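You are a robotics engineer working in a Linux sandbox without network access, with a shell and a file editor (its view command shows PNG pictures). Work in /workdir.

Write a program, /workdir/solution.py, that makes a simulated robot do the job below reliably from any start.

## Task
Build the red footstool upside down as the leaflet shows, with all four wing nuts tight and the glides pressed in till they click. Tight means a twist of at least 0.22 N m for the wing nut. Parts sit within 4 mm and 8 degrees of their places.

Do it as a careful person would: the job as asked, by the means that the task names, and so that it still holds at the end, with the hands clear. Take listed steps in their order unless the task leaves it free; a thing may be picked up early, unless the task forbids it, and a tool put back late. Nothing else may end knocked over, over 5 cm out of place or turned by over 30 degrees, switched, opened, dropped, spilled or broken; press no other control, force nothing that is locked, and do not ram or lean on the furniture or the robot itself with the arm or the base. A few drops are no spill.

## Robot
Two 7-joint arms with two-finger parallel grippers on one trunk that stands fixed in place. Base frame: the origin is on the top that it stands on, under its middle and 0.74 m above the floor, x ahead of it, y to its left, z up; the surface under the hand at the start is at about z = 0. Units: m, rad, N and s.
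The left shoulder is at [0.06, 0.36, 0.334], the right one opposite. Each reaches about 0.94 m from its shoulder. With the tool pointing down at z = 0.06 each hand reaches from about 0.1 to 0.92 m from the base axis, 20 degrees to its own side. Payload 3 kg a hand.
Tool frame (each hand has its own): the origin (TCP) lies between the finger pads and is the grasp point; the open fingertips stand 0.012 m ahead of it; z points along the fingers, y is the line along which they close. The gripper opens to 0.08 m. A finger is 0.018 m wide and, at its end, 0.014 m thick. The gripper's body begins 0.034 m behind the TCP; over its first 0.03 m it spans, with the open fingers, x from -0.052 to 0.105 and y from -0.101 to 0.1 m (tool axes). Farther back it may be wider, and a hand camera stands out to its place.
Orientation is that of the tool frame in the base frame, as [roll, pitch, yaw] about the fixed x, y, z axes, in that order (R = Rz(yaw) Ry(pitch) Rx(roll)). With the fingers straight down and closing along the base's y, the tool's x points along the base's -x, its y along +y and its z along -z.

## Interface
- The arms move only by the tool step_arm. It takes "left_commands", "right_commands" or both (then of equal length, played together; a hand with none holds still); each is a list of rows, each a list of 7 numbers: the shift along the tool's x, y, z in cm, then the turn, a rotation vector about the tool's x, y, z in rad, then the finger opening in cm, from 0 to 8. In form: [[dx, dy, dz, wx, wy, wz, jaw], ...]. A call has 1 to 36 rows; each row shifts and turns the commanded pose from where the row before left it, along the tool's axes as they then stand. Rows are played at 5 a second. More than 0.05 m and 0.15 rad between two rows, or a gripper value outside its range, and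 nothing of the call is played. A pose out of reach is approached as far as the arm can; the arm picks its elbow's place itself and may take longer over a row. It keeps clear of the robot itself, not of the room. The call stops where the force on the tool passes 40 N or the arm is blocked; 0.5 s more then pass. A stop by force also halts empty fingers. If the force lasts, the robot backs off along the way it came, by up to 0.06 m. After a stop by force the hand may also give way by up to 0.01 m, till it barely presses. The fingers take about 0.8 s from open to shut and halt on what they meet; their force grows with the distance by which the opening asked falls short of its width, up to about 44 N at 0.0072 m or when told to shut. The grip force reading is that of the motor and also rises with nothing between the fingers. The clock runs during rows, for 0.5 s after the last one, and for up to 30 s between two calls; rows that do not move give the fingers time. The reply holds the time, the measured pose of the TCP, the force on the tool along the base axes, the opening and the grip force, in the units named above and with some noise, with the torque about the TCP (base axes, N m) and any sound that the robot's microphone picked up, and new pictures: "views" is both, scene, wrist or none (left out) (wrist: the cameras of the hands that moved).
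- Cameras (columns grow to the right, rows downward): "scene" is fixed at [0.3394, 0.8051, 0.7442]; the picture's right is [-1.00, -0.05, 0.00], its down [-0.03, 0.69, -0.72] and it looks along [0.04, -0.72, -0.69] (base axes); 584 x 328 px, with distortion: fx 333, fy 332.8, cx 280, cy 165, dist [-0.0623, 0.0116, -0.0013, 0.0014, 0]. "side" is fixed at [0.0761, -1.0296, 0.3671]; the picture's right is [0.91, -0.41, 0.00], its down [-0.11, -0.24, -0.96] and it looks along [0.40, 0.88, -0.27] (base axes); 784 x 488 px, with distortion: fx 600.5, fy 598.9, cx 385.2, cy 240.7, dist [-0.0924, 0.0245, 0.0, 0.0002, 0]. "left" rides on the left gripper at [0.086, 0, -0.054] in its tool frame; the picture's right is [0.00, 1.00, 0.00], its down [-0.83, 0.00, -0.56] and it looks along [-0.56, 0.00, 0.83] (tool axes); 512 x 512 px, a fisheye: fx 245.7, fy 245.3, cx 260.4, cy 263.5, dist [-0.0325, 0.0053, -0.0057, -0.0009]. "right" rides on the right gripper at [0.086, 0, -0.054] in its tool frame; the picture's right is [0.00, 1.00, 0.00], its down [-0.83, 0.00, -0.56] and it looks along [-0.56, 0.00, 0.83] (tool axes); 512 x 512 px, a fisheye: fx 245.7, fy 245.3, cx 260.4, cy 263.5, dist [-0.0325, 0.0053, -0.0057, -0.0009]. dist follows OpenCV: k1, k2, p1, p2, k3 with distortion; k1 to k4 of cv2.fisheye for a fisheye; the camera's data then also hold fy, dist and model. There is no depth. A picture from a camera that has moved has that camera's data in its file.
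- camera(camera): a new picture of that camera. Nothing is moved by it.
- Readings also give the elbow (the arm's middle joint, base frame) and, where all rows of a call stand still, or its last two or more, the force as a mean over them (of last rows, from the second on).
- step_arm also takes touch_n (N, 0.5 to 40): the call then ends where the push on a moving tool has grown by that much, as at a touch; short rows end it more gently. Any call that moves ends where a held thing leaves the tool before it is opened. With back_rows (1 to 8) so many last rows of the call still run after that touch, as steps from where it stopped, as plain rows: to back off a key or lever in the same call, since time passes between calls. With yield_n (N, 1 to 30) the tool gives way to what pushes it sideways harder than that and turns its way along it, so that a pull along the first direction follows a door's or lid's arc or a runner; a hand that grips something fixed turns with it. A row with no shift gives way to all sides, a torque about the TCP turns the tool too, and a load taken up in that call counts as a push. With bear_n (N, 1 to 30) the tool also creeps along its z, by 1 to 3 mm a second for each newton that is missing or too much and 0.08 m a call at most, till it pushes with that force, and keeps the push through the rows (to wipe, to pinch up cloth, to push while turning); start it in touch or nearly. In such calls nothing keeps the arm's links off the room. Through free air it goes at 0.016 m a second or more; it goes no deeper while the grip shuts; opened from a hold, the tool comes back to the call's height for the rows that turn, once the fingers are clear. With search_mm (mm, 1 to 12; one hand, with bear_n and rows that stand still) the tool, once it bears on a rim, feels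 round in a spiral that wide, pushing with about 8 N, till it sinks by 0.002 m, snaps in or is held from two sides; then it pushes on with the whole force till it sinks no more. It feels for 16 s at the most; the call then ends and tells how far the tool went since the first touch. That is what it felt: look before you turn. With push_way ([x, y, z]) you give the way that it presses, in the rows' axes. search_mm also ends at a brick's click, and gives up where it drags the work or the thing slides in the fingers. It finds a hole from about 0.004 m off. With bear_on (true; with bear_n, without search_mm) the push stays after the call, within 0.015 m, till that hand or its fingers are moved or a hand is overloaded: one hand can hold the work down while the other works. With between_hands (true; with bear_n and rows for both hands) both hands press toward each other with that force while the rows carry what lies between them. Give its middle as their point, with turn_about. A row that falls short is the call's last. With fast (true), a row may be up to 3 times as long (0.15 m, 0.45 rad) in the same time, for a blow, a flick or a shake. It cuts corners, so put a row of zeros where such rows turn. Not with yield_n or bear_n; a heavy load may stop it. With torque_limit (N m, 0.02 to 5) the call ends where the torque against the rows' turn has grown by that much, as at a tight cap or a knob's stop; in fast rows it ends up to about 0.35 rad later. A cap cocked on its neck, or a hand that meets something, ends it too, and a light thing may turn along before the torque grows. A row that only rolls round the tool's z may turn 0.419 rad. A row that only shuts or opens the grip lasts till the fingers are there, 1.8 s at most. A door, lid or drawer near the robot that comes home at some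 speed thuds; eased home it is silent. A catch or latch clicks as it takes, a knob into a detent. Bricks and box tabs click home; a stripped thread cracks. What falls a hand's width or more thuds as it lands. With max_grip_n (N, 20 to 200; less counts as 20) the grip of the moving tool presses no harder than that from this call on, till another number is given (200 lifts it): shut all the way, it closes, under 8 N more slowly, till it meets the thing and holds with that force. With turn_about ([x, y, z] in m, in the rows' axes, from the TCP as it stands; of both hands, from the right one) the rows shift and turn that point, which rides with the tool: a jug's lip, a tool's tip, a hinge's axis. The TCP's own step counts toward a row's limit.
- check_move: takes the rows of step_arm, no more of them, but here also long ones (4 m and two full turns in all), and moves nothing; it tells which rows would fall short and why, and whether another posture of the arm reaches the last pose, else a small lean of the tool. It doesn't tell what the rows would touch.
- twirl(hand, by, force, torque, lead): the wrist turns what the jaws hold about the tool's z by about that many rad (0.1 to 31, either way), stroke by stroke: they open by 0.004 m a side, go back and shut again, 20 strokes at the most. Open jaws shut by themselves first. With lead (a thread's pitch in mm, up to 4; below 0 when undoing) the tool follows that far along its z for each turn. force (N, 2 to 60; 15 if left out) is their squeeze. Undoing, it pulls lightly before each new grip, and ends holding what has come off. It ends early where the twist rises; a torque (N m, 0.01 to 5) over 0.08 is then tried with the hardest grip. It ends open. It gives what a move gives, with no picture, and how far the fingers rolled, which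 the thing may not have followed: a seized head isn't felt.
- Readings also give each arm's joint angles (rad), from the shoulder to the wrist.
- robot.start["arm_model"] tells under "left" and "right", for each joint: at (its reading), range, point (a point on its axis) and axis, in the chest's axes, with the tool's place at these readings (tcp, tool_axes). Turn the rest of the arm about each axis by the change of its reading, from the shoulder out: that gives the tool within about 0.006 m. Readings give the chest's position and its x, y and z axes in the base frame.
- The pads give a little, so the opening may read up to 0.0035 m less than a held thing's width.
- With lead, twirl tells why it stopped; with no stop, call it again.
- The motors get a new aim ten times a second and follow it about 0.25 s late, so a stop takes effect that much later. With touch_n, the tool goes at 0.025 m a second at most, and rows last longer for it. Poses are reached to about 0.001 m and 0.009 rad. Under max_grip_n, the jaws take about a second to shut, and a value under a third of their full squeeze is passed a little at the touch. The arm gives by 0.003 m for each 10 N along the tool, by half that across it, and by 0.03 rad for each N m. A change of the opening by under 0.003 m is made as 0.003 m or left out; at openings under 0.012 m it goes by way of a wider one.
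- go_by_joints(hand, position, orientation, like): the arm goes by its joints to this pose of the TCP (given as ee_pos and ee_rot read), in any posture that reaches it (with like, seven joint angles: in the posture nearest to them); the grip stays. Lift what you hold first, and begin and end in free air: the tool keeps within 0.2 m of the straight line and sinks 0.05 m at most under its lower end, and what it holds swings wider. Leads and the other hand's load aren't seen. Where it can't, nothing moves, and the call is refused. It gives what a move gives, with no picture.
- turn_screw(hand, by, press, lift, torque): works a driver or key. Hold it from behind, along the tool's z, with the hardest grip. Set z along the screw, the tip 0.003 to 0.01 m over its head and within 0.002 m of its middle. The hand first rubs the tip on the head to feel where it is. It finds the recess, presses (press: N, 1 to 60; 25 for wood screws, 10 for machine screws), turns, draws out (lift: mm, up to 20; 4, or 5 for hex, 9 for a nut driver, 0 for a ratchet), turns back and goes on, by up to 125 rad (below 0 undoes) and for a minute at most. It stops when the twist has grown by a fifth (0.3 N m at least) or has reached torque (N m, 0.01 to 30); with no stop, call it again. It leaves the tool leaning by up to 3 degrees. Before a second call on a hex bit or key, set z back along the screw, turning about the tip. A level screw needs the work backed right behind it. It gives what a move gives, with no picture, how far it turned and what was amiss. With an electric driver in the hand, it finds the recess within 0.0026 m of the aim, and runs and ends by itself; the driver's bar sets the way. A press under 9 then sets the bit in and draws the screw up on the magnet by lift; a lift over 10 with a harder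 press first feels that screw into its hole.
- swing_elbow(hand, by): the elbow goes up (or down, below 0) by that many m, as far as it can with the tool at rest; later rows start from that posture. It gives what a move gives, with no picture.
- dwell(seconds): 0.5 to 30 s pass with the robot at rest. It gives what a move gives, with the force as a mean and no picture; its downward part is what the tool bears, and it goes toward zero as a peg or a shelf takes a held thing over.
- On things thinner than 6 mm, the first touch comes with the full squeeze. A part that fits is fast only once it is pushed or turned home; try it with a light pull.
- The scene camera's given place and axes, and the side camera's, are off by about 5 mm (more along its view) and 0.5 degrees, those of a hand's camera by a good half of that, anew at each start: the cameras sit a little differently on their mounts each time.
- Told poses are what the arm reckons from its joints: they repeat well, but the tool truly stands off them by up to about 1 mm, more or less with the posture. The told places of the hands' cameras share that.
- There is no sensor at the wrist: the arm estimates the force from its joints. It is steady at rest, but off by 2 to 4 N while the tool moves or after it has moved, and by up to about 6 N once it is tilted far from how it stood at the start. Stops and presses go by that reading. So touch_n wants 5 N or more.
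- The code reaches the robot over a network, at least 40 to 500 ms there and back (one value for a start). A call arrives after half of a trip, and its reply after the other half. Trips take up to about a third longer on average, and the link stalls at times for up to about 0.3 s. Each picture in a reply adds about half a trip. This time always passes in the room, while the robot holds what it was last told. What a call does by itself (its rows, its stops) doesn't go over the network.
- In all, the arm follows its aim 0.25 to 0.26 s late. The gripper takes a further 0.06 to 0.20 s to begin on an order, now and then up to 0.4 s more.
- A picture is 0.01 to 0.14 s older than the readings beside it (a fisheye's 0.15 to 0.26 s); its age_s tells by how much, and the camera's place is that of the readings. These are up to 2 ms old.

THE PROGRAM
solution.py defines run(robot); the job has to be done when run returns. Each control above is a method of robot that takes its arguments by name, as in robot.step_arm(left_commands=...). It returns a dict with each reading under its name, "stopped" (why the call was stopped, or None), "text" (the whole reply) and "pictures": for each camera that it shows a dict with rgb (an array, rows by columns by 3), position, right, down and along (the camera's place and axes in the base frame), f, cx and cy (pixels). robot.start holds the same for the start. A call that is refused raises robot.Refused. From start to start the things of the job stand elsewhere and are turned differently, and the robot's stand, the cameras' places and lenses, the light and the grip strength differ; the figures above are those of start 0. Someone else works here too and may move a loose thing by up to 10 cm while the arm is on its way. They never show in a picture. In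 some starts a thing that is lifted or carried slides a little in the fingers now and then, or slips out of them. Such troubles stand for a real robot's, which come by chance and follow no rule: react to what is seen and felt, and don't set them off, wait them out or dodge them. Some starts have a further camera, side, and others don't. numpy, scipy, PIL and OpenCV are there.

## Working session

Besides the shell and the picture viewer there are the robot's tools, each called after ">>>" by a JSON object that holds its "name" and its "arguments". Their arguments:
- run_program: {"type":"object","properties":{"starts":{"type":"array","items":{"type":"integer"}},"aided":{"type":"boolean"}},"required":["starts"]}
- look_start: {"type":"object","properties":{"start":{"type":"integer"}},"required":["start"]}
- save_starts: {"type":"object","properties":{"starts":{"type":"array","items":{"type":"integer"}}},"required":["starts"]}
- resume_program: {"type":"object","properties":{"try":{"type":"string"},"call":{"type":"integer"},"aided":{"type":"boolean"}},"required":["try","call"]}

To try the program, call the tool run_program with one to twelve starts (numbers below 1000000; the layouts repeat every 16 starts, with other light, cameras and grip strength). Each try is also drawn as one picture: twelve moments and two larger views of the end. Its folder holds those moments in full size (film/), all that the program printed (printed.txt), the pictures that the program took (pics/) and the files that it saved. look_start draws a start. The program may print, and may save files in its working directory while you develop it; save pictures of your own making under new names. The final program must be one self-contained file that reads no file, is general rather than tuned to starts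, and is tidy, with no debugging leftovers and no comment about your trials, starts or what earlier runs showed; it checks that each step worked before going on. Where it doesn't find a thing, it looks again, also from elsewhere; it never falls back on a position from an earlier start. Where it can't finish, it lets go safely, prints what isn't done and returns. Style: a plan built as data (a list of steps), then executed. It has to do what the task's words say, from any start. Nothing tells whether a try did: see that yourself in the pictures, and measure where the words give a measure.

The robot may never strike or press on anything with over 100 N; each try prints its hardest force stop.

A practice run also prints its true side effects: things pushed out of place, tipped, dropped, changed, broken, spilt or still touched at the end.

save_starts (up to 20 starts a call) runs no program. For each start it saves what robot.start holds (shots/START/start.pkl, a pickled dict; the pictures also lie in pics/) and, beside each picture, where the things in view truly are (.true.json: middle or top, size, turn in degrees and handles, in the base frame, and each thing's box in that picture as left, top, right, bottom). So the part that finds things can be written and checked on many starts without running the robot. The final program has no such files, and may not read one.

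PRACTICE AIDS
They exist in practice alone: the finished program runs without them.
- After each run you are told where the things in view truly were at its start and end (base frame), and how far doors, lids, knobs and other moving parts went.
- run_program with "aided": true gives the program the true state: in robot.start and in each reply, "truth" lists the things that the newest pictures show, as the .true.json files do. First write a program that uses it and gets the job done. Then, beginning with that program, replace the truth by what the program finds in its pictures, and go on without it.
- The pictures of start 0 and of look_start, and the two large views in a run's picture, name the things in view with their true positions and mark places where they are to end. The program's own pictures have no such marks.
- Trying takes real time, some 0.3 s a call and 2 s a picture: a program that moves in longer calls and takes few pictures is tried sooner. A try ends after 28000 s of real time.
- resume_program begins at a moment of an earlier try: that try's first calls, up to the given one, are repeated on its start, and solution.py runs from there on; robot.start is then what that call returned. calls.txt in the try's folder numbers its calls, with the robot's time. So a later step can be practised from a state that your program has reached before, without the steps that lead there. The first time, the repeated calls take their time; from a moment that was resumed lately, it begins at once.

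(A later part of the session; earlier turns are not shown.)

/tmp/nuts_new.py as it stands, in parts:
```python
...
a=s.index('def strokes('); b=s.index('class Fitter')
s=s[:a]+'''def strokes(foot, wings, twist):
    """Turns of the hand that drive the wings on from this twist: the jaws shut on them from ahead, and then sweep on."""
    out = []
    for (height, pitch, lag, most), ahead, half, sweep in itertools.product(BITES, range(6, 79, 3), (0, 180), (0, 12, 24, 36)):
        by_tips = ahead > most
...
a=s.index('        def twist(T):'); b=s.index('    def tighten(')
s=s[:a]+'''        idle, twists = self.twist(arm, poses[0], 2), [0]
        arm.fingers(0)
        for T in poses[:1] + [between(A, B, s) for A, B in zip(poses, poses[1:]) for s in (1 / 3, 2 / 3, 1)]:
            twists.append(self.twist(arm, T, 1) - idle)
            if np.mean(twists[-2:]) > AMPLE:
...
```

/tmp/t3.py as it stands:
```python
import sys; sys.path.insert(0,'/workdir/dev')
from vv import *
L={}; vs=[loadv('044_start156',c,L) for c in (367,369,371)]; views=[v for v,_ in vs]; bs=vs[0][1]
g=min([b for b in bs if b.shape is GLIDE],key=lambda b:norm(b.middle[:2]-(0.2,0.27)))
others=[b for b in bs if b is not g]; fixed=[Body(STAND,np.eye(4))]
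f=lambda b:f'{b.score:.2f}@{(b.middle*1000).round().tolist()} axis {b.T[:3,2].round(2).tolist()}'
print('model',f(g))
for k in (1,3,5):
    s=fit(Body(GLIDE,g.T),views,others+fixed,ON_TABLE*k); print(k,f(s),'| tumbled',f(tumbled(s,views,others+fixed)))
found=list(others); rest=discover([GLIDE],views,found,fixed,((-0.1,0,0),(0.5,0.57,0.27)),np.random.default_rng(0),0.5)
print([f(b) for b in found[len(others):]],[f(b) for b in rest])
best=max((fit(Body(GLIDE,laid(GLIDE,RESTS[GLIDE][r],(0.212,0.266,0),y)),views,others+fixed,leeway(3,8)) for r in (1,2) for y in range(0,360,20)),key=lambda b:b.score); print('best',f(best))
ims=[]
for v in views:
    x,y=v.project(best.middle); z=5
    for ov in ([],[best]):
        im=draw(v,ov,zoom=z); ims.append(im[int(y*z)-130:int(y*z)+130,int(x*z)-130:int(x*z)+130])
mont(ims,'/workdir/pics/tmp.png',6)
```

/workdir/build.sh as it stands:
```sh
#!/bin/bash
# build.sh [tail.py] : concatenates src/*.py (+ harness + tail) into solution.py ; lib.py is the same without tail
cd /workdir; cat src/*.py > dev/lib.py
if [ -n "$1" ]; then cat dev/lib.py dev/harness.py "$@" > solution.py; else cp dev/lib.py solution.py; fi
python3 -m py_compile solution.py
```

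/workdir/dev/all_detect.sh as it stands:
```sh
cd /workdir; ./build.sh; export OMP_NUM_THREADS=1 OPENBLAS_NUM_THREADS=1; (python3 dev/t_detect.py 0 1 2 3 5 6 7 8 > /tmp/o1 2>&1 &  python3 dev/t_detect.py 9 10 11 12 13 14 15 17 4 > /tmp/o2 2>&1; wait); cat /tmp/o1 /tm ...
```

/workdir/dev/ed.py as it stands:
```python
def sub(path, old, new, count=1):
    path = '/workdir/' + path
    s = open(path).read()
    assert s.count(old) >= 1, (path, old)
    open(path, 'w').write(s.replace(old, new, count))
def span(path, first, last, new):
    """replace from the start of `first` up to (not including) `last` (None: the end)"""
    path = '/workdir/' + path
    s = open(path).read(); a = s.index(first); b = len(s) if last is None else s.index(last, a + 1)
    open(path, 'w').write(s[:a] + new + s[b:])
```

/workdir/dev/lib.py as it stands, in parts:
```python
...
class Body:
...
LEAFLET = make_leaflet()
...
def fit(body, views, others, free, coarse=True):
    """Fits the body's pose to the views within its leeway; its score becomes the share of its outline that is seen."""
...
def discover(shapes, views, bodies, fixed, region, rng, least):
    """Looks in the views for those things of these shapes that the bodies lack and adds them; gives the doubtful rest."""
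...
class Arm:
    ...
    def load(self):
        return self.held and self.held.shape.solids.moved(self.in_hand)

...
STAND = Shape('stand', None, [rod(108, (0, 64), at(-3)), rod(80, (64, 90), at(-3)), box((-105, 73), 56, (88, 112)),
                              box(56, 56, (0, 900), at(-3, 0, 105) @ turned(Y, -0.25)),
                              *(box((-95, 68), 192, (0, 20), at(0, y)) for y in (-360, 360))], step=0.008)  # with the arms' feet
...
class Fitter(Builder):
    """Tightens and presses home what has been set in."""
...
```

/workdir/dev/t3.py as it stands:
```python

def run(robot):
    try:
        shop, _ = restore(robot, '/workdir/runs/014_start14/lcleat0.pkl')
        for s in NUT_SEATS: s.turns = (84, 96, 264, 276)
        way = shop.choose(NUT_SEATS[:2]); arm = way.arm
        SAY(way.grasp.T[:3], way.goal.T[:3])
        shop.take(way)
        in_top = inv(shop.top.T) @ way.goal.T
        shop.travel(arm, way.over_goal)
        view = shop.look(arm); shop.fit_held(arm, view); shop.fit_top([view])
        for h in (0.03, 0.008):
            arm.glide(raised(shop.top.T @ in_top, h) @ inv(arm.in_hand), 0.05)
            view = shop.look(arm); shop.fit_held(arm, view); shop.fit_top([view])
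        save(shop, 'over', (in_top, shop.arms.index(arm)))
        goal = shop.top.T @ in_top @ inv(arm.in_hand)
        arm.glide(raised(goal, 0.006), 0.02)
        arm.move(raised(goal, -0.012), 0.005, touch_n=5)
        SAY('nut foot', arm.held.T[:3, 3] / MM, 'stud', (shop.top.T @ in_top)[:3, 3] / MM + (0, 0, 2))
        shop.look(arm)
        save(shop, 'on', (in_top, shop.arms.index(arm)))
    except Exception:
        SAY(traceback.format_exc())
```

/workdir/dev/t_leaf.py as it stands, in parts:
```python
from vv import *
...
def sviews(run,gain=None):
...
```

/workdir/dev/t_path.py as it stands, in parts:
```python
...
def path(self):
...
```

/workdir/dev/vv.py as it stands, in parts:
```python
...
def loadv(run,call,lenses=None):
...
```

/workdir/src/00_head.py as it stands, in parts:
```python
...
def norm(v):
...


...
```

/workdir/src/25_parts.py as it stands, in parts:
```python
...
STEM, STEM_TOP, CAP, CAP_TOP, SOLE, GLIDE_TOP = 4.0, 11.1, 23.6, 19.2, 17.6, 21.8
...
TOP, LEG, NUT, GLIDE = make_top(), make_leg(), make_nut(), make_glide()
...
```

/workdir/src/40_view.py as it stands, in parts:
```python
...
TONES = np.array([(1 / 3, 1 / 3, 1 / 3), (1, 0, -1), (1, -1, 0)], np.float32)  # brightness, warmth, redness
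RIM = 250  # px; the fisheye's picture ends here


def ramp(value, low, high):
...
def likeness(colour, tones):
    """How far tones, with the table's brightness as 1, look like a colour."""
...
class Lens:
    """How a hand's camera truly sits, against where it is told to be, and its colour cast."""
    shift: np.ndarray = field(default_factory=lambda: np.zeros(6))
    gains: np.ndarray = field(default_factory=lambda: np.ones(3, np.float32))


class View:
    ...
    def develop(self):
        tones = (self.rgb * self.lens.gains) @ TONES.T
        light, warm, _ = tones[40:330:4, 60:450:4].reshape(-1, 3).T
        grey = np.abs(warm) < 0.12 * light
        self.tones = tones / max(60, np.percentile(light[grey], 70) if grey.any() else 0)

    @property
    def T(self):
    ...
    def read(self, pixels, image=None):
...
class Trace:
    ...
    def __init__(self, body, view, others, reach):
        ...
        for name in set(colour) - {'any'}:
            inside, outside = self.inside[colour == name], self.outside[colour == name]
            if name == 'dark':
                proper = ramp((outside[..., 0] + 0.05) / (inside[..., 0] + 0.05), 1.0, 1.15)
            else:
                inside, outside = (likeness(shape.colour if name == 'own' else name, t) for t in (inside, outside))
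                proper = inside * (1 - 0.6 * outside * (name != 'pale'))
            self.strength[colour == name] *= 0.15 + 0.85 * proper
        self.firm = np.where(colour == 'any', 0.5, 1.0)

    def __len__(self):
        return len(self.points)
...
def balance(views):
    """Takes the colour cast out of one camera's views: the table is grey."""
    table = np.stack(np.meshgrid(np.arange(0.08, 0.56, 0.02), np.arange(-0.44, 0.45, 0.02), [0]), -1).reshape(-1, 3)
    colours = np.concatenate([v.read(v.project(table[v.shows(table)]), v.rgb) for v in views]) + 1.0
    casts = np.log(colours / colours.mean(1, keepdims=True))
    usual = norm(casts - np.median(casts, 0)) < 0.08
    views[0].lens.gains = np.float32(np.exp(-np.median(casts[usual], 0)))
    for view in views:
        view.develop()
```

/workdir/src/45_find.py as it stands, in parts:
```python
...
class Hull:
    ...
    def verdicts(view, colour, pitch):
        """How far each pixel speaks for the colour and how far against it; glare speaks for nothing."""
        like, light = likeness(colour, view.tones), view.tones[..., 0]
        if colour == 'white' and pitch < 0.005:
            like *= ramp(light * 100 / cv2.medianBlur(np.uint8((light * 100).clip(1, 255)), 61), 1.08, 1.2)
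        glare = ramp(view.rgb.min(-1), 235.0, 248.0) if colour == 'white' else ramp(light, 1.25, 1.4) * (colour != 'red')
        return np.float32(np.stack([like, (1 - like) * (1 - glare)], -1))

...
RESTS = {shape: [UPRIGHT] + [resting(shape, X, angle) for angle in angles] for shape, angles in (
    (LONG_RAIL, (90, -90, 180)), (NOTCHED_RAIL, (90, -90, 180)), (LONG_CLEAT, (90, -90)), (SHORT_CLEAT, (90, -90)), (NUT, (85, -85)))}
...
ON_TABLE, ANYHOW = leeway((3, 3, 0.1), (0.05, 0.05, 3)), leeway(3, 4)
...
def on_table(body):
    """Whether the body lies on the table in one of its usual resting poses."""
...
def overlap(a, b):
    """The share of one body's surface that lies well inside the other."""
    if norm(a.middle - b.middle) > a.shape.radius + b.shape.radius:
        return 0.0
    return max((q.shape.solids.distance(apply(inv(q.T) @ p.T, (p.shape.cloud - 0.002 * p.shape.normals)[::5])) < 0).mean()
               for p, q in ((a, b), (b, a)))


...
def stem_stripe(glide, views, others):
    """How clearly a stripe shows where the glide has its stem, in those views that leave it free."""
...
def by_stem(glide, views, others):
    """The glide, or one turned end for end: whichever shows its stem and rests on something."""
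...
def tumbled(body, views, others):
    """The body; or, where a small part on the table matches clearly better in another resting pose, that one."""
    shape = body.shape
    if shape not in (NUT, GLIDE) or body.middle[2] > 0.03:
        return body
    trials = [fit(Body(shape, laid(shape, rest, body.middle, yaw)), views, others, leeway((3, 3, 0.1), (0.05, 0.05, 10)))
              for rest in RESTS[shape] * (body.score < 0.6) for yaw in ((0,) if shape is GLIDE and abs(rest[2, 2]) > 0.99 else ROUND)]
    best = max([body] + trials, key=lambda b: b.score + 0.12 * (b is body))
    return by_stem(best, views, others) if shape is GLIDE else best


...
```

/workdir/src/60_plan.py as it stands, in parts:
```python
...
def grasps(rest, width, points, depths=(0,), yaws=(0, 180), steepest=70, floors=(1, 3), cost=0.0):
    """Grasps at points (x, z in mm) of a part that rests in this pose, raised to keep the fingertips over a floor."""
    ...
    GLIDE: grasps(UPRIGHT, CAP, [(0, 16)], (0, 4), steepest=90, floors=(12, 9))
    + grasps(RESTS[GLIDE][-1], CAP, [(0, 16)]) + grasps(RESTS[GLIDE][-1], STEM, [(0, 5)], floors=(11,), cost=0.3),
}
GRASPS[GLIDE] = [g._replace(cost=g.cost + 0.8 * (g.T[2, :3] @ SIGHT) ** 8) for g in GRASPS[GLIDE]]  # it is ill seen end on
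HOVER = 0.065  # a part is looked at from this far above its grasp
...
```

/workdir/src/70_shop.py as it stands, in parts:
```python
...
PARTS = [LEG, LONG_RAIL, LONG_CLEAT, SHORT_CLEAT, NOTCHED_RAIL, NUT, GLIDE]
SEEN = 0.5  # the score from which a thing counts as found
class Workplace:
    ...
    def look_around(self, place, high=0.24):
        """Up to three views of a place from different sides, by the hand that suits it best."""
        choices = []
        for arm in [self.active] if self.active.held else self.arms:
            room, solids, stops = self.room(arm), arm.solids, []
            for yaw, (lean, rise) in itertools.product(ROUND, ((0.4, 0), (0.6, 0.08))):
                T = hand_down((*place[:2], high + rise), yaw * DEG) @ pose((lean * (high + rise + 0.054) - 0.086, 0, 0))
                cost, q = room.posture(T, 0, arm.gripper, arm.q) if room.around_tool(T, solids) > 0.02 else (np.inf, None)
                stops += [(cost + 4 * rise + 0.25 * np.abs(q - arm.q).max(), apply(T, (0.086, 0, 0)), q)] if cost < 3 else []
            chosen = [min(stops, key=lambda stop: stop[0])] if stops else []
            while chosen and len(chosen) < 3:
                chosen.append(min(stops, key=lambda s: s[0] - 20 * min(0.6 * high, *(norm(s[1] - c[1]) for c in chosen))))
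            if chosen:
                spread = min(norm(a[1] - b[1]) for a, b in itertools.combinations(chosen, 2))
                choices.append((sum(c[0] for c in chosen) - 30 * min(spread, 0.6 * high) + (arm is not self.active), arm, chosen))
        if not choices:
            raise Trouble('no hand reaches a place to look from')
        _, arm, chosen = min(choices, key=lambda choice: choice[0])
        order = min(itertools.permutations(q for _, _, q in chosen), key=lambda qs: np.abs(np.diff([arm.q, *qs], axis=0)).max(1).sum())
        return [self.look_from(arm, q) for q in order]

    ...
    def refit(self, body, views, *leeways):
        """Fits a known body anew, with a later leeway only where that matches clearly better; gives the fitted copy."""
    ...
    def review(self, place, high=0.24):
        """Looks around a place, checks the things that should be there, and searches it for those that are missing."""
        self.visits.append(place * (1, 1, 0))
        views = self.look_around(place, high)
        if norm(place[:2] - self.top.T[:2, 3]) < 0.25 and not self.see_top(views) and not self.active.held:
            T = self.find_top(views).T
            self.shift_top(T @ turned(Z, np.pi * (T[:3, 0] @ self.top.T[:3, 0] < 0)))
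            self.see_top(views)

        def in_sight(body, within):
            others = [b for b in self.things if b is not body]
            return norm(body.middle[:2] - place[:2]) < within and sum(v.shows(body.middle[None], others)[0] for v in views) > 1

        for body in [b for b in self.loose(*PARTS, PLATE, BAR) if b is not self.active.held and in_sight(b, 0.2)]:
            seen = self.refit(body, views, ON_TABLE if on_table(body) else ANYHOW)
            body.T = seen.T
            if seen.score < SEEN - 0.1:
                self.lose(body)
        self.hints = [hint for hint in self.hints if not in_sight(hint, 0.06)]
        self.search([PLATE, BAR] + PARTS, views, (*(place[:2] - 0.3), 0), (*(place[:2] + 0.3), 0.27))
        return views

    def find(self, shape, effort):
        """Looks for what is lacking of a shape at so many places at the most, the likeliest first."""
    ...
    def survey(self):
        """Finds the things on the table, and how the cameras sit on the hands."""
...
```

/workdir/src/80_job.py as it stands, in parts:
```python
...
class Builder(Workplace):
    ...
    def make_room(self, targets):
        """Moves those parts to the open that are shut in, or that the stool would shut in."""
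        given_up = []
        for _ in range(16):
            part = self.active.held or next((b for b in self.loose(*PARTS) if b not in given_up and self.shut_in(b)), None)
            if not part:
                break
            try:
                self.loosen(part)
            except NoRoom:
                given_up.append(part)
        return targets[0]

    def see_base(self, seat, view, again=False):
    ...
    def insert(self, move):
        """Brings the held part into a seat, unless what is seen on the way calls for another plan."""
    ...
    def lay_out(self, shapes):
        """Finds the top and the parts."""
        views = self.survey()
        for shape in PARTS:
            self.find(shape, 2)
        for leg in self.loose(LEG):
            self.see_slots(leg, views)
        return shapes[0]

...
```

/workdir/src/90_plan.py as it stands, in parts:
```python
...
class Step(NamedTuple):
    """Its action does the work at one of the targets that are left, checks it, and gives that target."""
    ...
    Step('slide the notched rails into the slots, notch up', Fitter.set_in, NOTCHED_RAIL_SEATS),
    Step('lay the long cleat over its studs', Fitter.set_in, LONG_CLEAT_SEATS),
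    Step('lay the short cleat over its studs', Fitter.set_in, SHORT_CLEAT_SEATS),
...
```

View /workdir/pics/tmp.png

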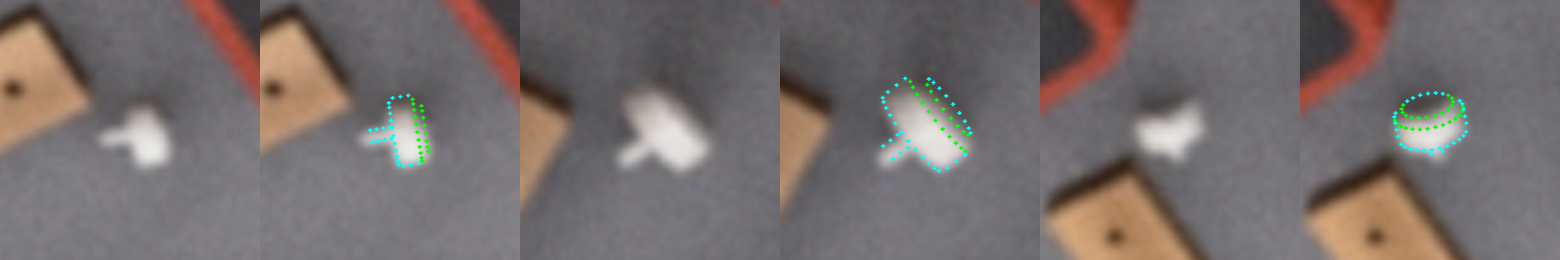

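```bash
cd /workdir; cat > /tmp/e.py <<'EOF'
from ed import *
# overexposure
sub('src/45_find.py', """        like, light = likeness(colour, view.tones), view.tones[..., 0]
""", """        like, light = np.maximum(likeness(colour, view.tones), view.blank * (colour == 'white')), view.tones[..., 0]
""")
sub('src/45_find.py', """        glare = ramp(view.rgb.min(-1), 235.0, 248.0) if colour == 'white' else ramp(light, 1.25, 1.4) * (colour != 'red')
""", """        glare = view.blank if colour == 'white' else ramp(light, 1.25, 1.4) * (colour != 'red')
""")
sub('src/40_view.py', """        self.tones = tones / max(60, np.percentile(light[grey], 70) if grey.any() else 0)
""", """        level = max(60, np.percentile(light[grey], 70) if grey.any() else 0)
        self.tones = tones / level
        self.blank = ramp(np.float32(self.rgb.min(-1)), 238, 250) * (level > DAZZLED)  # where an overexposed picture shows nothing
""")
sub('src/40_view.py', """RIM = 250  # px; the fisheye's picture ends here
""", """RIM = 250      # px; the fisheye's picture ends here
DAZZLED = 205  # where the table is this bright, white things merge with it
""")
sub('src/40_view.py', """        self.firm = np.where(colour == 'any', 0.5, 1.0)
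""", """        self.firm = np.where(colour == 'any', 0.5, 1.0)
        self.firm *= 1 - 0.7 * view.read(self.pixels + np.multiply.outer((-1.5, 1.5), self.normals), view.blank).min(0)
""")
sub('src/40_view.py', """    gains: np.ndarray = field(default_factory=lambda: np.ones(3, np.float32))
""", """    gains: np.ndarray = field(default_factory=lambda: np.ones(3, np.float32))
    dazzled: bool = False
""")
sub('src/40_view.py', '''    """How a hand's camera truly sits, against where it is told to be, and its colour cast."""''',
 '''    """How a hand's camera truly sits, against where it is told to be, its colour cast, and whether it overexposes."""''')
sub('src/40_view.py', """    views[0].lens.gains = np.float32(np.exp(-np.median(casts[usual], 0)))
""", """    views[0].lens.gains = np.float32(np.exp(-np.median(casts[usual], 0)))
    views[0].lens.dazzled = np.median(colours) > DAZZLED
""")
sub('src/70_shop.py', """                choices.append((sum(c[0] for c in chosen) - 30 * min(spread, 0.6 * high) + (arm is not self.active), arm, chosen))
""", """                cost = sum(c[0] for c in chosen) - 30 * min(spread, 0.6 * high) + (arm is not self.active) + 6 * arm.lens.dazzled
                choices.append((cost, arm, chosen))
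""")
# duplicates of glides
sub('src/45_find.py', """        return 0.0
    return max((q.shape""", """        return 0.0
    if a.shape is b.shape is GLIDE and norm(a.middle - b.middle) < 0.014:
        return 1.0
    return max((q.shape""")
# the stem as evidence
sub('src/45_find.py', """    return by_stem(best, views, others) if shape is GLIDE else best
""", """    if shape is GLIDE:  # on its rim it is half in shade and shows little outline, but its stem
        best = by_stem(best, views, others)
        best.score += 0.1 * ramp(stem_stripe(best, views, others), 0.08, 0.2) * (abs(best.T[2, 2]) < 0.9)
    return best
""")
sub('src/70_shop.py', """            seen = self.refit(body, views, ON_TABLE if on_table(body) else ANYHOW)
""", """            free = ON_TABLE if on_table(body) else ANYHOW
            seen = self.refit(body, views, free)
            seen = seen if seen.score > SEEN else max(seen, self.refit(body, views, 3 * free), key=lambda b: b.score + 0.08 * (b is seen))
""")
sub('src/60_plan.py', """    + grasps(RESTS[GLIDE][-1], CAP, [(0, 16)]) + grasps(RESTS[GLIDE][-1], STEM, [(0, 5)], floors=(11,), cost=0.3),
""", """    + grasps(RESTS[GLIDE][-1], CAP, [(0, 16)]) + grasps(RESTS[GLIDE][-1], STEM, [(0, 5)], floors=(11,), cost=0.3)
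    + grasps(RESTS[GLIDE][2], GLIDE_TOP, [(0, GLIDE_TOP / 2)], yaws=(90, 270), steepest=0, floors=(1, 4), cost=1.0),
""")
# make_room looks for what is lacking
sub('src/80_job.py', """        given_up = []
        for _ in range(16):
            part =""", """        given_up = []
        for shape in PARTS:
            self.find(shape, 6 if self.built else 2)
        for _ in range(20):
            part =""")
sub('src/80_job.py', """            except NoRoom:
                given_up.append(part)
""", """            except NoRoom:
                given_up.append(part)
            self.find(part.shape, 3 * (part not in self.bodies))
""")
sub('src/80_job.py', """        views = self.survey()
        for shape in PARTS:
            self.find(shape, 2)
        for leg in""", """        views = self.survey()
        for leg in""")
sub('src/90_plan.py', """    Step('lay the long cleat over its studs'""", """    Step('move parts that have got shut in', Fitter.make_room, [TOP], needed=False),
    Step('lay the long cleat over its studs'""")
EOF
cd dev; PYTHONPATH=.:$PYTHONPATH python3 /tmp/e.py; cd ..; grep -n "GLIDE_TOP\b" src/00_head.py src/25_parts.py | head -3; cat dev/tail.py
```

```text
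src/25_parts.py:16:STEM, STEM_TOP, CAP, CAP_TOP, SOLE, GLIDE_TOP = 4.0, 11.1, 23.6, 19.2, 17.6, 21.8
src/25_parts.py:96:        + chamfered(SOLE, GLIDE_TOP, (48, 90), 'any', 20)
src/25_parts.py:97:    pieces = [rod(STEM, (0, STEM_TOP)), rod(CAP, (STEM_TOP, CAP_TOP)), rod(SOLE, (STEM_TOP, GLIDE_TOP))]

def run(robot):
    dev_run(robot)
```

```bash
cd /workdir; cat > /tmp/e.py <<'EOF'
from ed import *
sub('src/80_job.py', """            self.find(shape, 6 if self.built else 2)
""", """            self.find(shape, 6 if self.built else 3 * (shape in self.lost))
""")
sub('src/80_job.py', """        views = self.survey()
        for leg in""", """        views = self.survey()
        for shape in PARTS:
            self.find(shape, 2)
        for leg in""")
EOF
cd dev; PYTHONPATH=.:$PYTHONPATH python3 /tmp/e.py; cd ..; ./build.sh; cd dev; export OMP_NUM_THREADS=1; cat > /tmp/t4.py <<'EOF'
import sys; sys.path.insert(0,'/workdir/dev')
from t_leaf import *
f=lambda b:f'{b.score:.2f}@{(b.middle*1000).round().tolist()} az {b.T[2,2]:.1f}'
fixed=[Body(STAND,np.eye(4))]
views,bs=sviews('044_start158'); print([v.lens.dazzled for v in views[::5]])
found=[b for b in bs if b.shape is TOP]
discover([LEAFLET],views,found,fixed,((0.4,-0.72,0),(0.86,0.72,0.22)),np.random.default_rng(0),0.3); print('leaflet',[f(b) for b in found[1:]])
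found+=[b for b in bs if b.shape not in (TOP,GLIDE)]; n=len(found)
rest=discover([GLIDE],views,found,fixed,((-0.1,-0.72,0),(0.86,0.72,0.22)),np.random.default_rng(0),0.5)
print('survey',[f(b) for b in found[n:]],[f(b) for b in rest])
for calls in ([879,881,883],[921],[990],[992],[877]):
    L={}; vs=[loadv('044_start158',c,L) for c in calls]; views=[v for v,_ in vs]; bs=vs[0][1]
    others=[b for b in bs if b.shape is not GLIDE or b.built]
    print(calls,[f(fit(Body(GLIDE,b.T),views,others+fixed,ON_TABLE)) for b in bs if b not in others])
    if len(calls)>1:
        n=len(others); rest=discover([GLIDE],views,others,fixed,((0.08,0.13,0),(0.68,0.72,0.27)),np.random.default_rng(0),0.5)
        print('  search',[f(b) for b in others[n:]],[f(b) for b in rest])
EOF
python3 /tmp/t4.py & python3 /tmp/t3.py; wait
```

```text
model 0.00@[211.0, 279.0, 12.0] axis [-0.28, -0.96, -0.0]
1 0.33@[214.0, 274.0, 12.0] axis [-0.28, -0.96, -0.0] | tumbled 0.33@[214.0, 274.0, 12.0] axis [-0.28, -0.96, -0.0]
3 0.20@[217.0, 265.0, 12.0] axis [-0.34, -0.94, -0.0] | tumbled 0.60@[213.0, 265.0, 12.0] axis [-0.21, -0.98, 0.0]
5 0.15@[219.0, 264.0, 12.0] axis [-0.39, -0.92, -0.0] | tumbled 0.59@[214.0, 266.0, 12.0] axis [-0.35, -0.94, -0.0]
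['0.60@[213.0, 266.0, 12.0] axis [-0.32, -0.95, -0.0]'] []
best 0.51@[213.0, 266.0, 12.0] axis [-0.36, -0.93, -0.03]
[np.True_, np.False_]
leaflet ['0.52@[684.0, 23.0, 132.0] az 1.0']
survey ['0.69@[534.0, 39.0, 11.0] az 1.0', '0.54@[161.0, 208.0, 11.0] az 1.0'] ['0.49@[600.0, 104.0, 12.0] az 0.0', '0.45@[227.0, 609.0, 11.0] az -1.0', '0.43@[216.0, 595.0, 12.0] az -0.0', '0.31@[418.0, -706.0, 51.0] az 0.5']
[879, 881, 883] ['0.38@[292.0, 520.0, 11.0] az 1.0']
  search ['0.56@[453.0, 427.0, 9.0] az 0.6'] ['0.44@[366.0, 140.0, 135.0] az -0.5', '0.22@[669.0, 295.0, 75.0] az 0.8']
[921] ['0.71@[292.0, 519.0, 11.0] az 1.0', '0.01@[289.0, 528.0, 11.0] az -1.0']
[990] ['0.57@[454.0, 424.0, 11.0] az -1.0']
[992] ['0.44@[454.0, 424.0, 11.0] az -1.0']
[877] ['0.00@[382.0, 432.0, 11.0] az 1.0', '0.50@[292.0, 520.0, 11.0] az 1.0']
```

```bash
cd /workdir; bash dev/all_detect.sh | cut -c1-230 | tail -40; cat dev/t_push.py | head -40
```

```text
0 17s min (0.43, 'top') [] glides ['0.75', '0.75', '0.73', '0.70'] hints []
1 27s min (0.43, 'top') ['lack glide 1'] glides ['0.71', '0.70', '0.68'] hints [('glide', [0.18, -0.82, 0.03], 0.42), ('glide', [0.09, 0.47, 0.16], 0.3)]
2 15s min (0.38, 'top') [] glides ['0.77', '0.68', '0.67/180', '0.60'] hints []
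3 18s min (0.43, 'top') [] glides ['0.70', '0.66', '0.66', '0.73/180'] hints []
5 16s min (0.36, 'top') [] glides ['0.75', '0.72', '0.71', '0.68'] hints []
6 16s min (0.62, 'top') [] glides ['0.71', '0.70', '0.69', '0.74/180'] hints []
7 16s min (0.51, 'top') [] glides ['0.75', '0.73', '0.73', '0.66'] hints []
8 15s min (0.54, 'leg') ['YAW turned leg [0.389, 0.318, 0.096] -16 tilt 0/0', 'YAW turned leg [0.547, 0.437, 0.089] 89 tilt 0/0'] glides ['0.78', '0.76', '0.74', '0.72'] hints []
9 18s min (0.43, 'top') [] glides ['0.78', '0.75', '0.73', '0.70'] hints []
10 13s min (0.41, 'top') [] glides ['0.73', '0.69', '0.68', '0.67'] hints []
11 13s min (0.57, 'top') [] glides ['0.72', '0.72', '0.70', '0.69'] hints []
12 17s min (0.58, 'top') [] glides ['0.74', '0.73', '0.69', '0.67'] hints []
13 14s min (0.6, 'wing nut') ['YAW wing nut [0.024, 0.143, 0.01] 7 tilt 0/0'] glides ['0.70', '0.67', '0.65', '0.64'] hints []
14 13s min (0.45, 'top') [] glides ['0.75', '0.72', '0.72', '0.72'] hints []
15 15s min (0.53, 'glide') [] glides ['0.69', '0.68', '0.60', '0.53/90'] hints []
17 16s min (0.47, 'top') ['YAW wing nut [0.526, 0.322, 0.01] 4 tilt 0/0'] glides ['0.75', '0.70', '0.68', '0.66'] hints []
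4 12s min (0.53, 'top') [] glides ['0.74', '0.72', '0.70', '0.68'] hints []
import sys; sys.path.insert(0,'/workdir/dev')
from t_plan import *
def fake(shop,log):
    def take(m):
        arm,b=m.arm,m.start.site.body; b.T=m.start.site.T
        arm.fingers(m.grasp.width+SPARE); shop.travel(arm,m.start.posture)
        arm.fingers(m.grasp.width); arm.held,arm.in_hand=b,inv(m.grasp.T); b.T=arm.T@arm.in_hand
        s=m.goal.site; log.append(f'{"aside" if s.slide is None else "rake"} {b.shape.name} {m.start.site.T[:2,3].round(2)} {describe(m)} -> {s.T[:2,3].round(2)}'+('' if s.slide is None else f' by {(s.slide[:2]*1000).round()} result {s.result[:2,3].round(2)} turn {gap(shop.now.T,s.result)[1]/DEG:.0f}')+f' t{time.time()-t0:.0f}')
        return True
    def set_down(m):
        arm=m.arm; b=arm.held; shop.travel(arm,m.goal.posture); arm.held=None; b.T=m.goal.site.T; arm.fingers(m.grasp.width+LET_GO)
    def loosen(part,old=shop.loosen):
        shop.now=part; log.append(f'loosen {part.shape.name} {part.middle[:2].round(2)}')
        try: old(part)
        except NoRoom as e: log.append(f'!!{e}'); raise
    t0=time.time()
    shop.take,shop.set_down,shop.loosen=take,set_down,loosen
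    shop.look=lambda arm:None; shop.see_held=lambda *a:1; shop.review=lambda *a:None
def move(arm,goal,*a,**k):
    q=arm.chain.follow(arm.q,[between(arm.T,goal,s) for s in (.25,.5,.75,1)])[0][-1]; c=arm.ceiling; arm.swing(q); arm.ceiling=c; return {'stopped':None}
Arm.move=move
def room_made(shop):
    log=[]; fake(shop,log)
    for _ in range(4):
        try: shop.make_room([TOP]); break
        except Trouble as e: log.append(f'!!{e}')
    return log
if __name__=='__main__':
  for n in map(int,sys.argv[1:]):
    t=time.time(); log=room_made(shop_of(n)); print(n,f'{time.time()-t:.0f}s','\n    '.join(log),flush=True)
```

>>> {"name": "save_starts", "arguments": {"starts": [2000,2001,2002,2003,2004,2005,2006,2007,2008,2009,2010,2011,2012,2013,2014,2015,2016,2017,2018,2019]}}

```text
shots/2000: start.pkl, pics/000_scene.true.json, pics/000_right.true.json, pics/000_left.true.json, pics/000_side.true.json
shots/2001: start.pkl, pics/000_scene.true.json, pics/000_right.true.json, pics/000_left.true.json, pics/000_side.true.json
shots/2002: start.pkl, pics/000_scene.true.json, pics/000_right.true.json, pics/000_left.true.json, pics/000_side.true.json
shots/2003: start.pkl, pics/000_scene.true.json, pics/000_right.true.json, pics/000_left.true.json, pics/000_side.true.json
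shots/2004: start.pkl, pics/000_scene.true.json, pics/000_right.true.json, pics/000_left.true.json, pics/000_side.true.json
shots/2005: start.pkl, pics/000_scene.true.json, pics/000_right.true.json, pics/000_left.true.json, pics/000_side.true.json
shots/2006: start.pkl, pics/000_scene.true.json, pics/000_right.true.json, pics/000_left.true.json, pics/000_side.true.json
shots/2007: start.pkl, pics/000_scene.true.json, pics/000_right.true.json, pics/000_left.true.json, pics/000_side.true.json
shots/2008: start.pkl, pics/000_scene.true.json, pics/000_right.true.json, pics/000_left.true.json, pics/000_side.true.json
shots/2009: start.pkl, pics/000_scene.true.json, pics/000_right.true.json, pics/000_left.true.json, pics/000_side.true.json
shots/2010: start.pkl, pics/000_scene.true.json, pics/000_right.true.json, pics/000_left.true.json, pics/000_side.true.json
shots/2011: start.pkl, pics/000_scene.true.json, pics/000_right.true.json, pics/000_left.true.json, pics/000_side.true.json
shots/2012: start.pkl, pics/000_scene.true.json, pics/000_right.true.json, pics/000_left.true.json, pics/000_side.true.json
shots/2013: start.pkl, pics/000_scene.true.json, pics/000_right.true.json, pics/000_left.true.json, pics/000_side.true.json
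shots/2014: start.pkl, pics/000_scene.true.json, pics/000_right.true.json, pics/000_left.true.json, pics/000_side.true.json
shots/2015: start.pkl, pics/000_scene.true.json, pics/000_right.true.json, pics/000_left.true.json, pics/000_side.true.json
shots/2016: start.pkl, pics/000_scene.true.json, pics/000_right.true.json, pics/000_left.true.json, pics/000_side.true.json
shots/2017: start.pkl, pics/000_scene.true.json, pics/000_right.true.json, pics/000_left.true.json, pics/000_side.true.json
shots/2018: start.pkl, pics/000_scene.true.json, pics/000_right.true.json, pics/000_left.true.json, pics/000_side.true.json
shots/2019: start.pkl, pics/000_scene.true.json, pics/000_right.true.json, pics/000_left.true.json, pics/000_side.true.json
```

```bash
ls /workdir/shots/2000 /workdir/shots/2000/pics
```

```text
/workdir/shots/2000:
pics
start.pkl

/workdir/shots/2000/pics:
000_left.json
000_left.png
000_left.true.json
000_right.json
000_right.png
000_right.true.json
000_scene.json
000_scene.png
000_scene.true.json
000_side.json
000_side.png
000_side.true.json
```

```bash
cd /workdir; ls runs/044_start158 | grep -v pkl | head; ls runs/044_start158/pics | head -5; cat > /tmp/t5.py <<'EOF'
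import sys,glob,pickle,numpy as np,cv2
ims=[]
for n in sys.argv[1:]:
    s=pickle.load(open(f'/workdir/shots/{n}/start.pkl','rb')); o=[]
    for h in ('left','right'):
        rgb=s['pictures'][h]['rgb']; c=rgb[40:330,60:450].astype(float); g=cv2.cvtColor(rgb,cv2.COLOR_RGB2GRAY).astype(float)
        med=np.median(c.reshape(-1,3),0); noise=np.median(np.abs(cv2.Laplacian(g,cv2.CV_64F))[40:330,60:450]); sharp=np.percentile(np.abs(cv2.Sobel(g,cv2.CV_64F,1,0))[40:330,60:450],99.5)/med.mean()
        o.append(f'{h[0]} {med.mean():4.0f} w{(med[0]-med[2])/med.mean():+.2f} g{(med[1]-(med[0]+med[2])/2)/med.mean():+.2f} n{noise:3.0f} s{sharp:.1f}')
        ims.append(cv2.resize(rgb,(160,160),interpolation=cv2.INTER_AREA))
    print(n,*o)
while len(ims)%10: ims.append(ims[0]*0)
cv2.imwrite('/workdir/pics/tmp.png',np.vstack([np.hstack(ims[k:k+10]) for k in range(0,len(ims),10)])[...,::-1])
EOF
python3 /tmp/t5.py $(seq 2000 2019)
```

```text
calls.txt
film
film.png
log.txt
pics
printed.txt
solution.py
000_left.json
000_left.png
000_right.json
000_right.png
000_scene.json
2000 l  118 w+0.11 g+0.03 n  3 s2.9 r  104 w+0.02 g-0.02 n  5 s3.2
2001 l  134 w+0.08 g+0.04 n  5 s2.5 r  114 w+0.11 g+0.00 n  3 s2.8
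2002 l  116 w+0.07 g-0.02 n  2 s2.5 r  109 w-0.04 g-0.02 n  2 s3.2
2003 l  126 w-0.06 g+0.07 n  2 s2.9 r  133 w+0.19 g-0.03 n  6 s2.7
2004 l  137 w+0.10 g+0.00 n  2 s2.6 r  128 w+0.04 g-0.01 n  3 s2.5
2005 l  105 w+0.04 g+0.04 n  4 s3.5 r  104 w+0.04 g+0.02 n  4 s3.1
2006 l  111 w+0.05 g+0.06 n  3 s2.7 r  114 w-0.03 g+0.00 n  2 s3.0
2007 l  136 w+0.18 g+0.03 n  4 s3.1 r  120 w+0.09 g+0.00 n  3 s3.0
2008 l  136 w-0.04 g+0.03 n  3 s3.5 r  137 w-0.04 g-0.03 n  6 s2.5
2009 l  134 w-0.10 g-0.02 n  5 s2.9 r  137 w-0.09 g-0.02 n  3 s3.1
2010 l  107 w+0.11 g+0.04 n  4 s2.8 r  123 w+0.22 g-0.02 n  5 s3.3
2011 l  132 w+0.10 g+0.01 n  3 s2.9 r  113 w-0.04 g-0.02 n  2 s2.9
2012 l  128 w+0.05 g+0.05 n  5 s2.7 r  101 w+0.09 g+0.00 n  2 s2.7
2013 l  129 w+0.05 g+0.00 n  2 s3.4 r  114 w+0.01 g+0.00 n  4 s3.7
2014 l  116 w+0.22 g-0.01 n  4 s2.7 r   89 w+0.05 g-0.01 n  5 s2.8
2015 l  108 w+0.16 g+0.01 n  4 s3.2 r  114 w+0.04 g-0.03 n  3 s3.1
2016 l  120 w+0.10 g+0.03 n  4 s3.1 r  101 w+0.03 g+0.00 n  3 s2.5
2017 l  113 w+0.06 g+0.06 n  3 s3.1 r  104 w+0.13 g+0.00 n  3 s3.1
2018 l  119 w-0.02 g+0.03 n  3 s2.6 r  122 w-0.06 g-0.01 n  6 s2.8
2019 l  104 w+0.16 g+0.10 n  2 s2.7 r  105 w+0.15 g+0.02 n  3 s2.5
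```

View /workdir/pics/tmp.png

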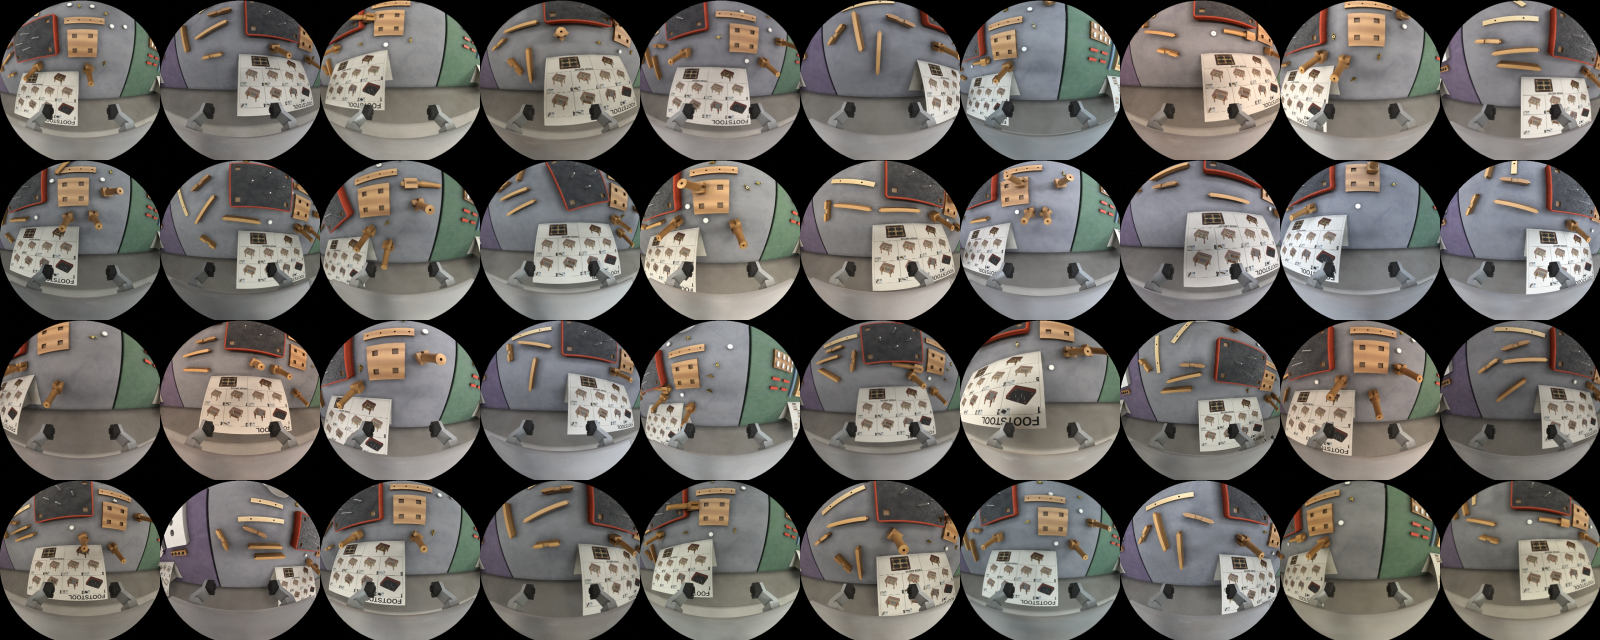

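```bash
cd /workdir; python3 - <<'EOF'
import cv2,numpy as np,glob
fs=['runs/044_start158/pics/000_left.png','runs/044_start158/pics/000_right.png']+sorted(glob.glob('runs/044_start158/pics/*left.png'))[1:2]+['shots/2014/pics/000_left.png']
cv2.imwrite('pics/tmp.png',np.hstack([cv2.resize(cv2.imread(f),(320,320)) for f in fs])); print(fs)
EOF
head -8 runs/044_start158/log.txt | cut -c1-150
```

```text
['runs/044_start158/pics/000_left.png', 'runs/044_start158/pics/000_right.png', 'runs/044_start158/pics/007_left.png', 'shots/2014/pics/000_left.png']
#1 t1.5 l step_ar left_=4 p [541.8 255.5 360.1] F [1.6 0.9 0.4] M [-0.06  0.23 -0.07] w79.9 g0.0  
#2 t3.4 r step_ar right=6 p [ 537.2 -217.1  360.8] F [ 0.7  1.8 -1.7] M [-0.21 -0.02 -0.2 ] w79.9 g0.1  
#3 t6.2 r go_by_j  p [387.2 -90.  813.4] F [-1.8  1.1 -1.2] M [-0.2  -0.17 -0.16] w79.9 g0.0  
#4 t8.9 r go_by_j  p [  62.2 -355.7 1063.9] F [-2.7  1.3 -1.4] M [ 0.08 -0.14 -0.19] w79.9 g0.1  
#5 t10.6 l go_by_j  p [599.8 360.1 360.2] F [0.2 0.3 0.6] M [-0.11 -0.07 -0.13] w79.9 g0.0  
#6 t11.7 l step_ar left_=2 views=wrist p [599.7 360.2 360.1] F [0.3 0.1 0.5] M [-0.09 -0.05 -0.13] w79.9 g0.1  
#7 t14.3 l go_by_j  p [449.6 100.  339.8] F [ 0.5 -0.1  0.8] M [ 0.05  0.16 -0.05] w79.9 g0.2  
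#8 t15.4 l step_ar left_=2 views=wrist p [449.9 100.3 339.9] F [ 0.5 -0.5  0.3] M [0.15 0.11 0.  ] w79.9 g0.0  
```

View /workdir/pics/tmp.png

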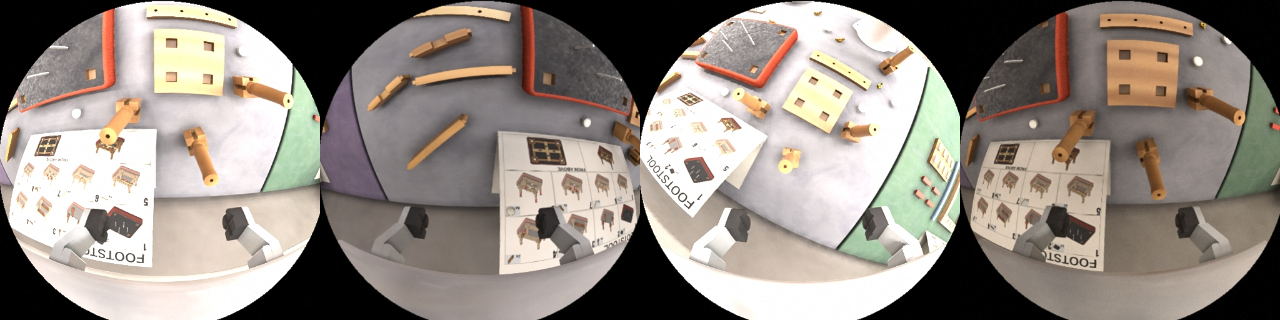

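```bash
cd /workdir; grep -nE "^(!!|-- (loosen|rake|aside|review|choose)|== saved)" runs/044_start144/log.txt | sed -E 's/ +/ /g' | cut -c1-140 | awk '/s7_1/{f=1} /s8_4/{f=0} f'; n=$(grep -n "does not go in" runs/044_start144/log.txt | head -1 | cut -d: -f1); c=$(head -$n runs/044_start144/log.txt | grep -o "^#[0-9]*" | tail -1 | tr -d '#'); echo $c
```

```text
562:== saved s7_1 at call 344, cpu 93 t709 mem 451
563:-- choose wing nut: r1.5 x0 z13 p-0 w14 from [245. 331. 0.] to [369. 2. 122.] (0.8s)
670:-- aside wing nut: r0.1 x2 z15 p-1 w15 held SPOT tilt0 to [ 600. -460. 0.] (0.1s)
681:!! TROUBLE the wing nut does not go in < carry_out action set_in carry insert
682:-- review [ 601.8 -461.7 79.3]
692:-- choose wing nut: r0.7 x0 z13 p-0 w14 from [ 601. -462. 0.] to [369. 2. 122.] (0.7s)
730:== saved s8_1 at call 461, cpu 113 t899 mem 451
731:-- choose wing nut: r1.5 x0 z15 p-0 w14 from [203. 194. 0.] to [411. -56. 134.] (0.6s)
766:== saved s8_2 at call 485, cpu 119 t947 mem 451
767:-- choose wing nut: l1.1 x0 z13 p-0 w14 from [540. 335. 0.] to [331. -58. 134.] (0.9s)
775:!! TROUBLE the wing nut is not where it was < action set_in carry take see
776:-- review [539.8 335.2 77.9]
788:-- choose wing nut: l0.7 x0 z13 p-0 w14 from [575. 277. 0.] to [331. -58. 134.] (0.7s)
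820:== saved s8_3 at call 520, cpu 127 t1013 mem 451
821:-- choose wing nut: r2.0 x0 z15 p-0 w35 from [150. 141. -0.] to [ 373. -114. 122.] (3.6s)
836:!! TROUBLE the wing nut slipped out of the fingers < rise reach move play check_hold
837:-- review [149.9 139.5 79.9]
849:-- choose wing nut: r2.6 x0 z13 p-0 w14 from [148. 151. -0.] to [ 373. -114. 122.] (2.2s)
428
```

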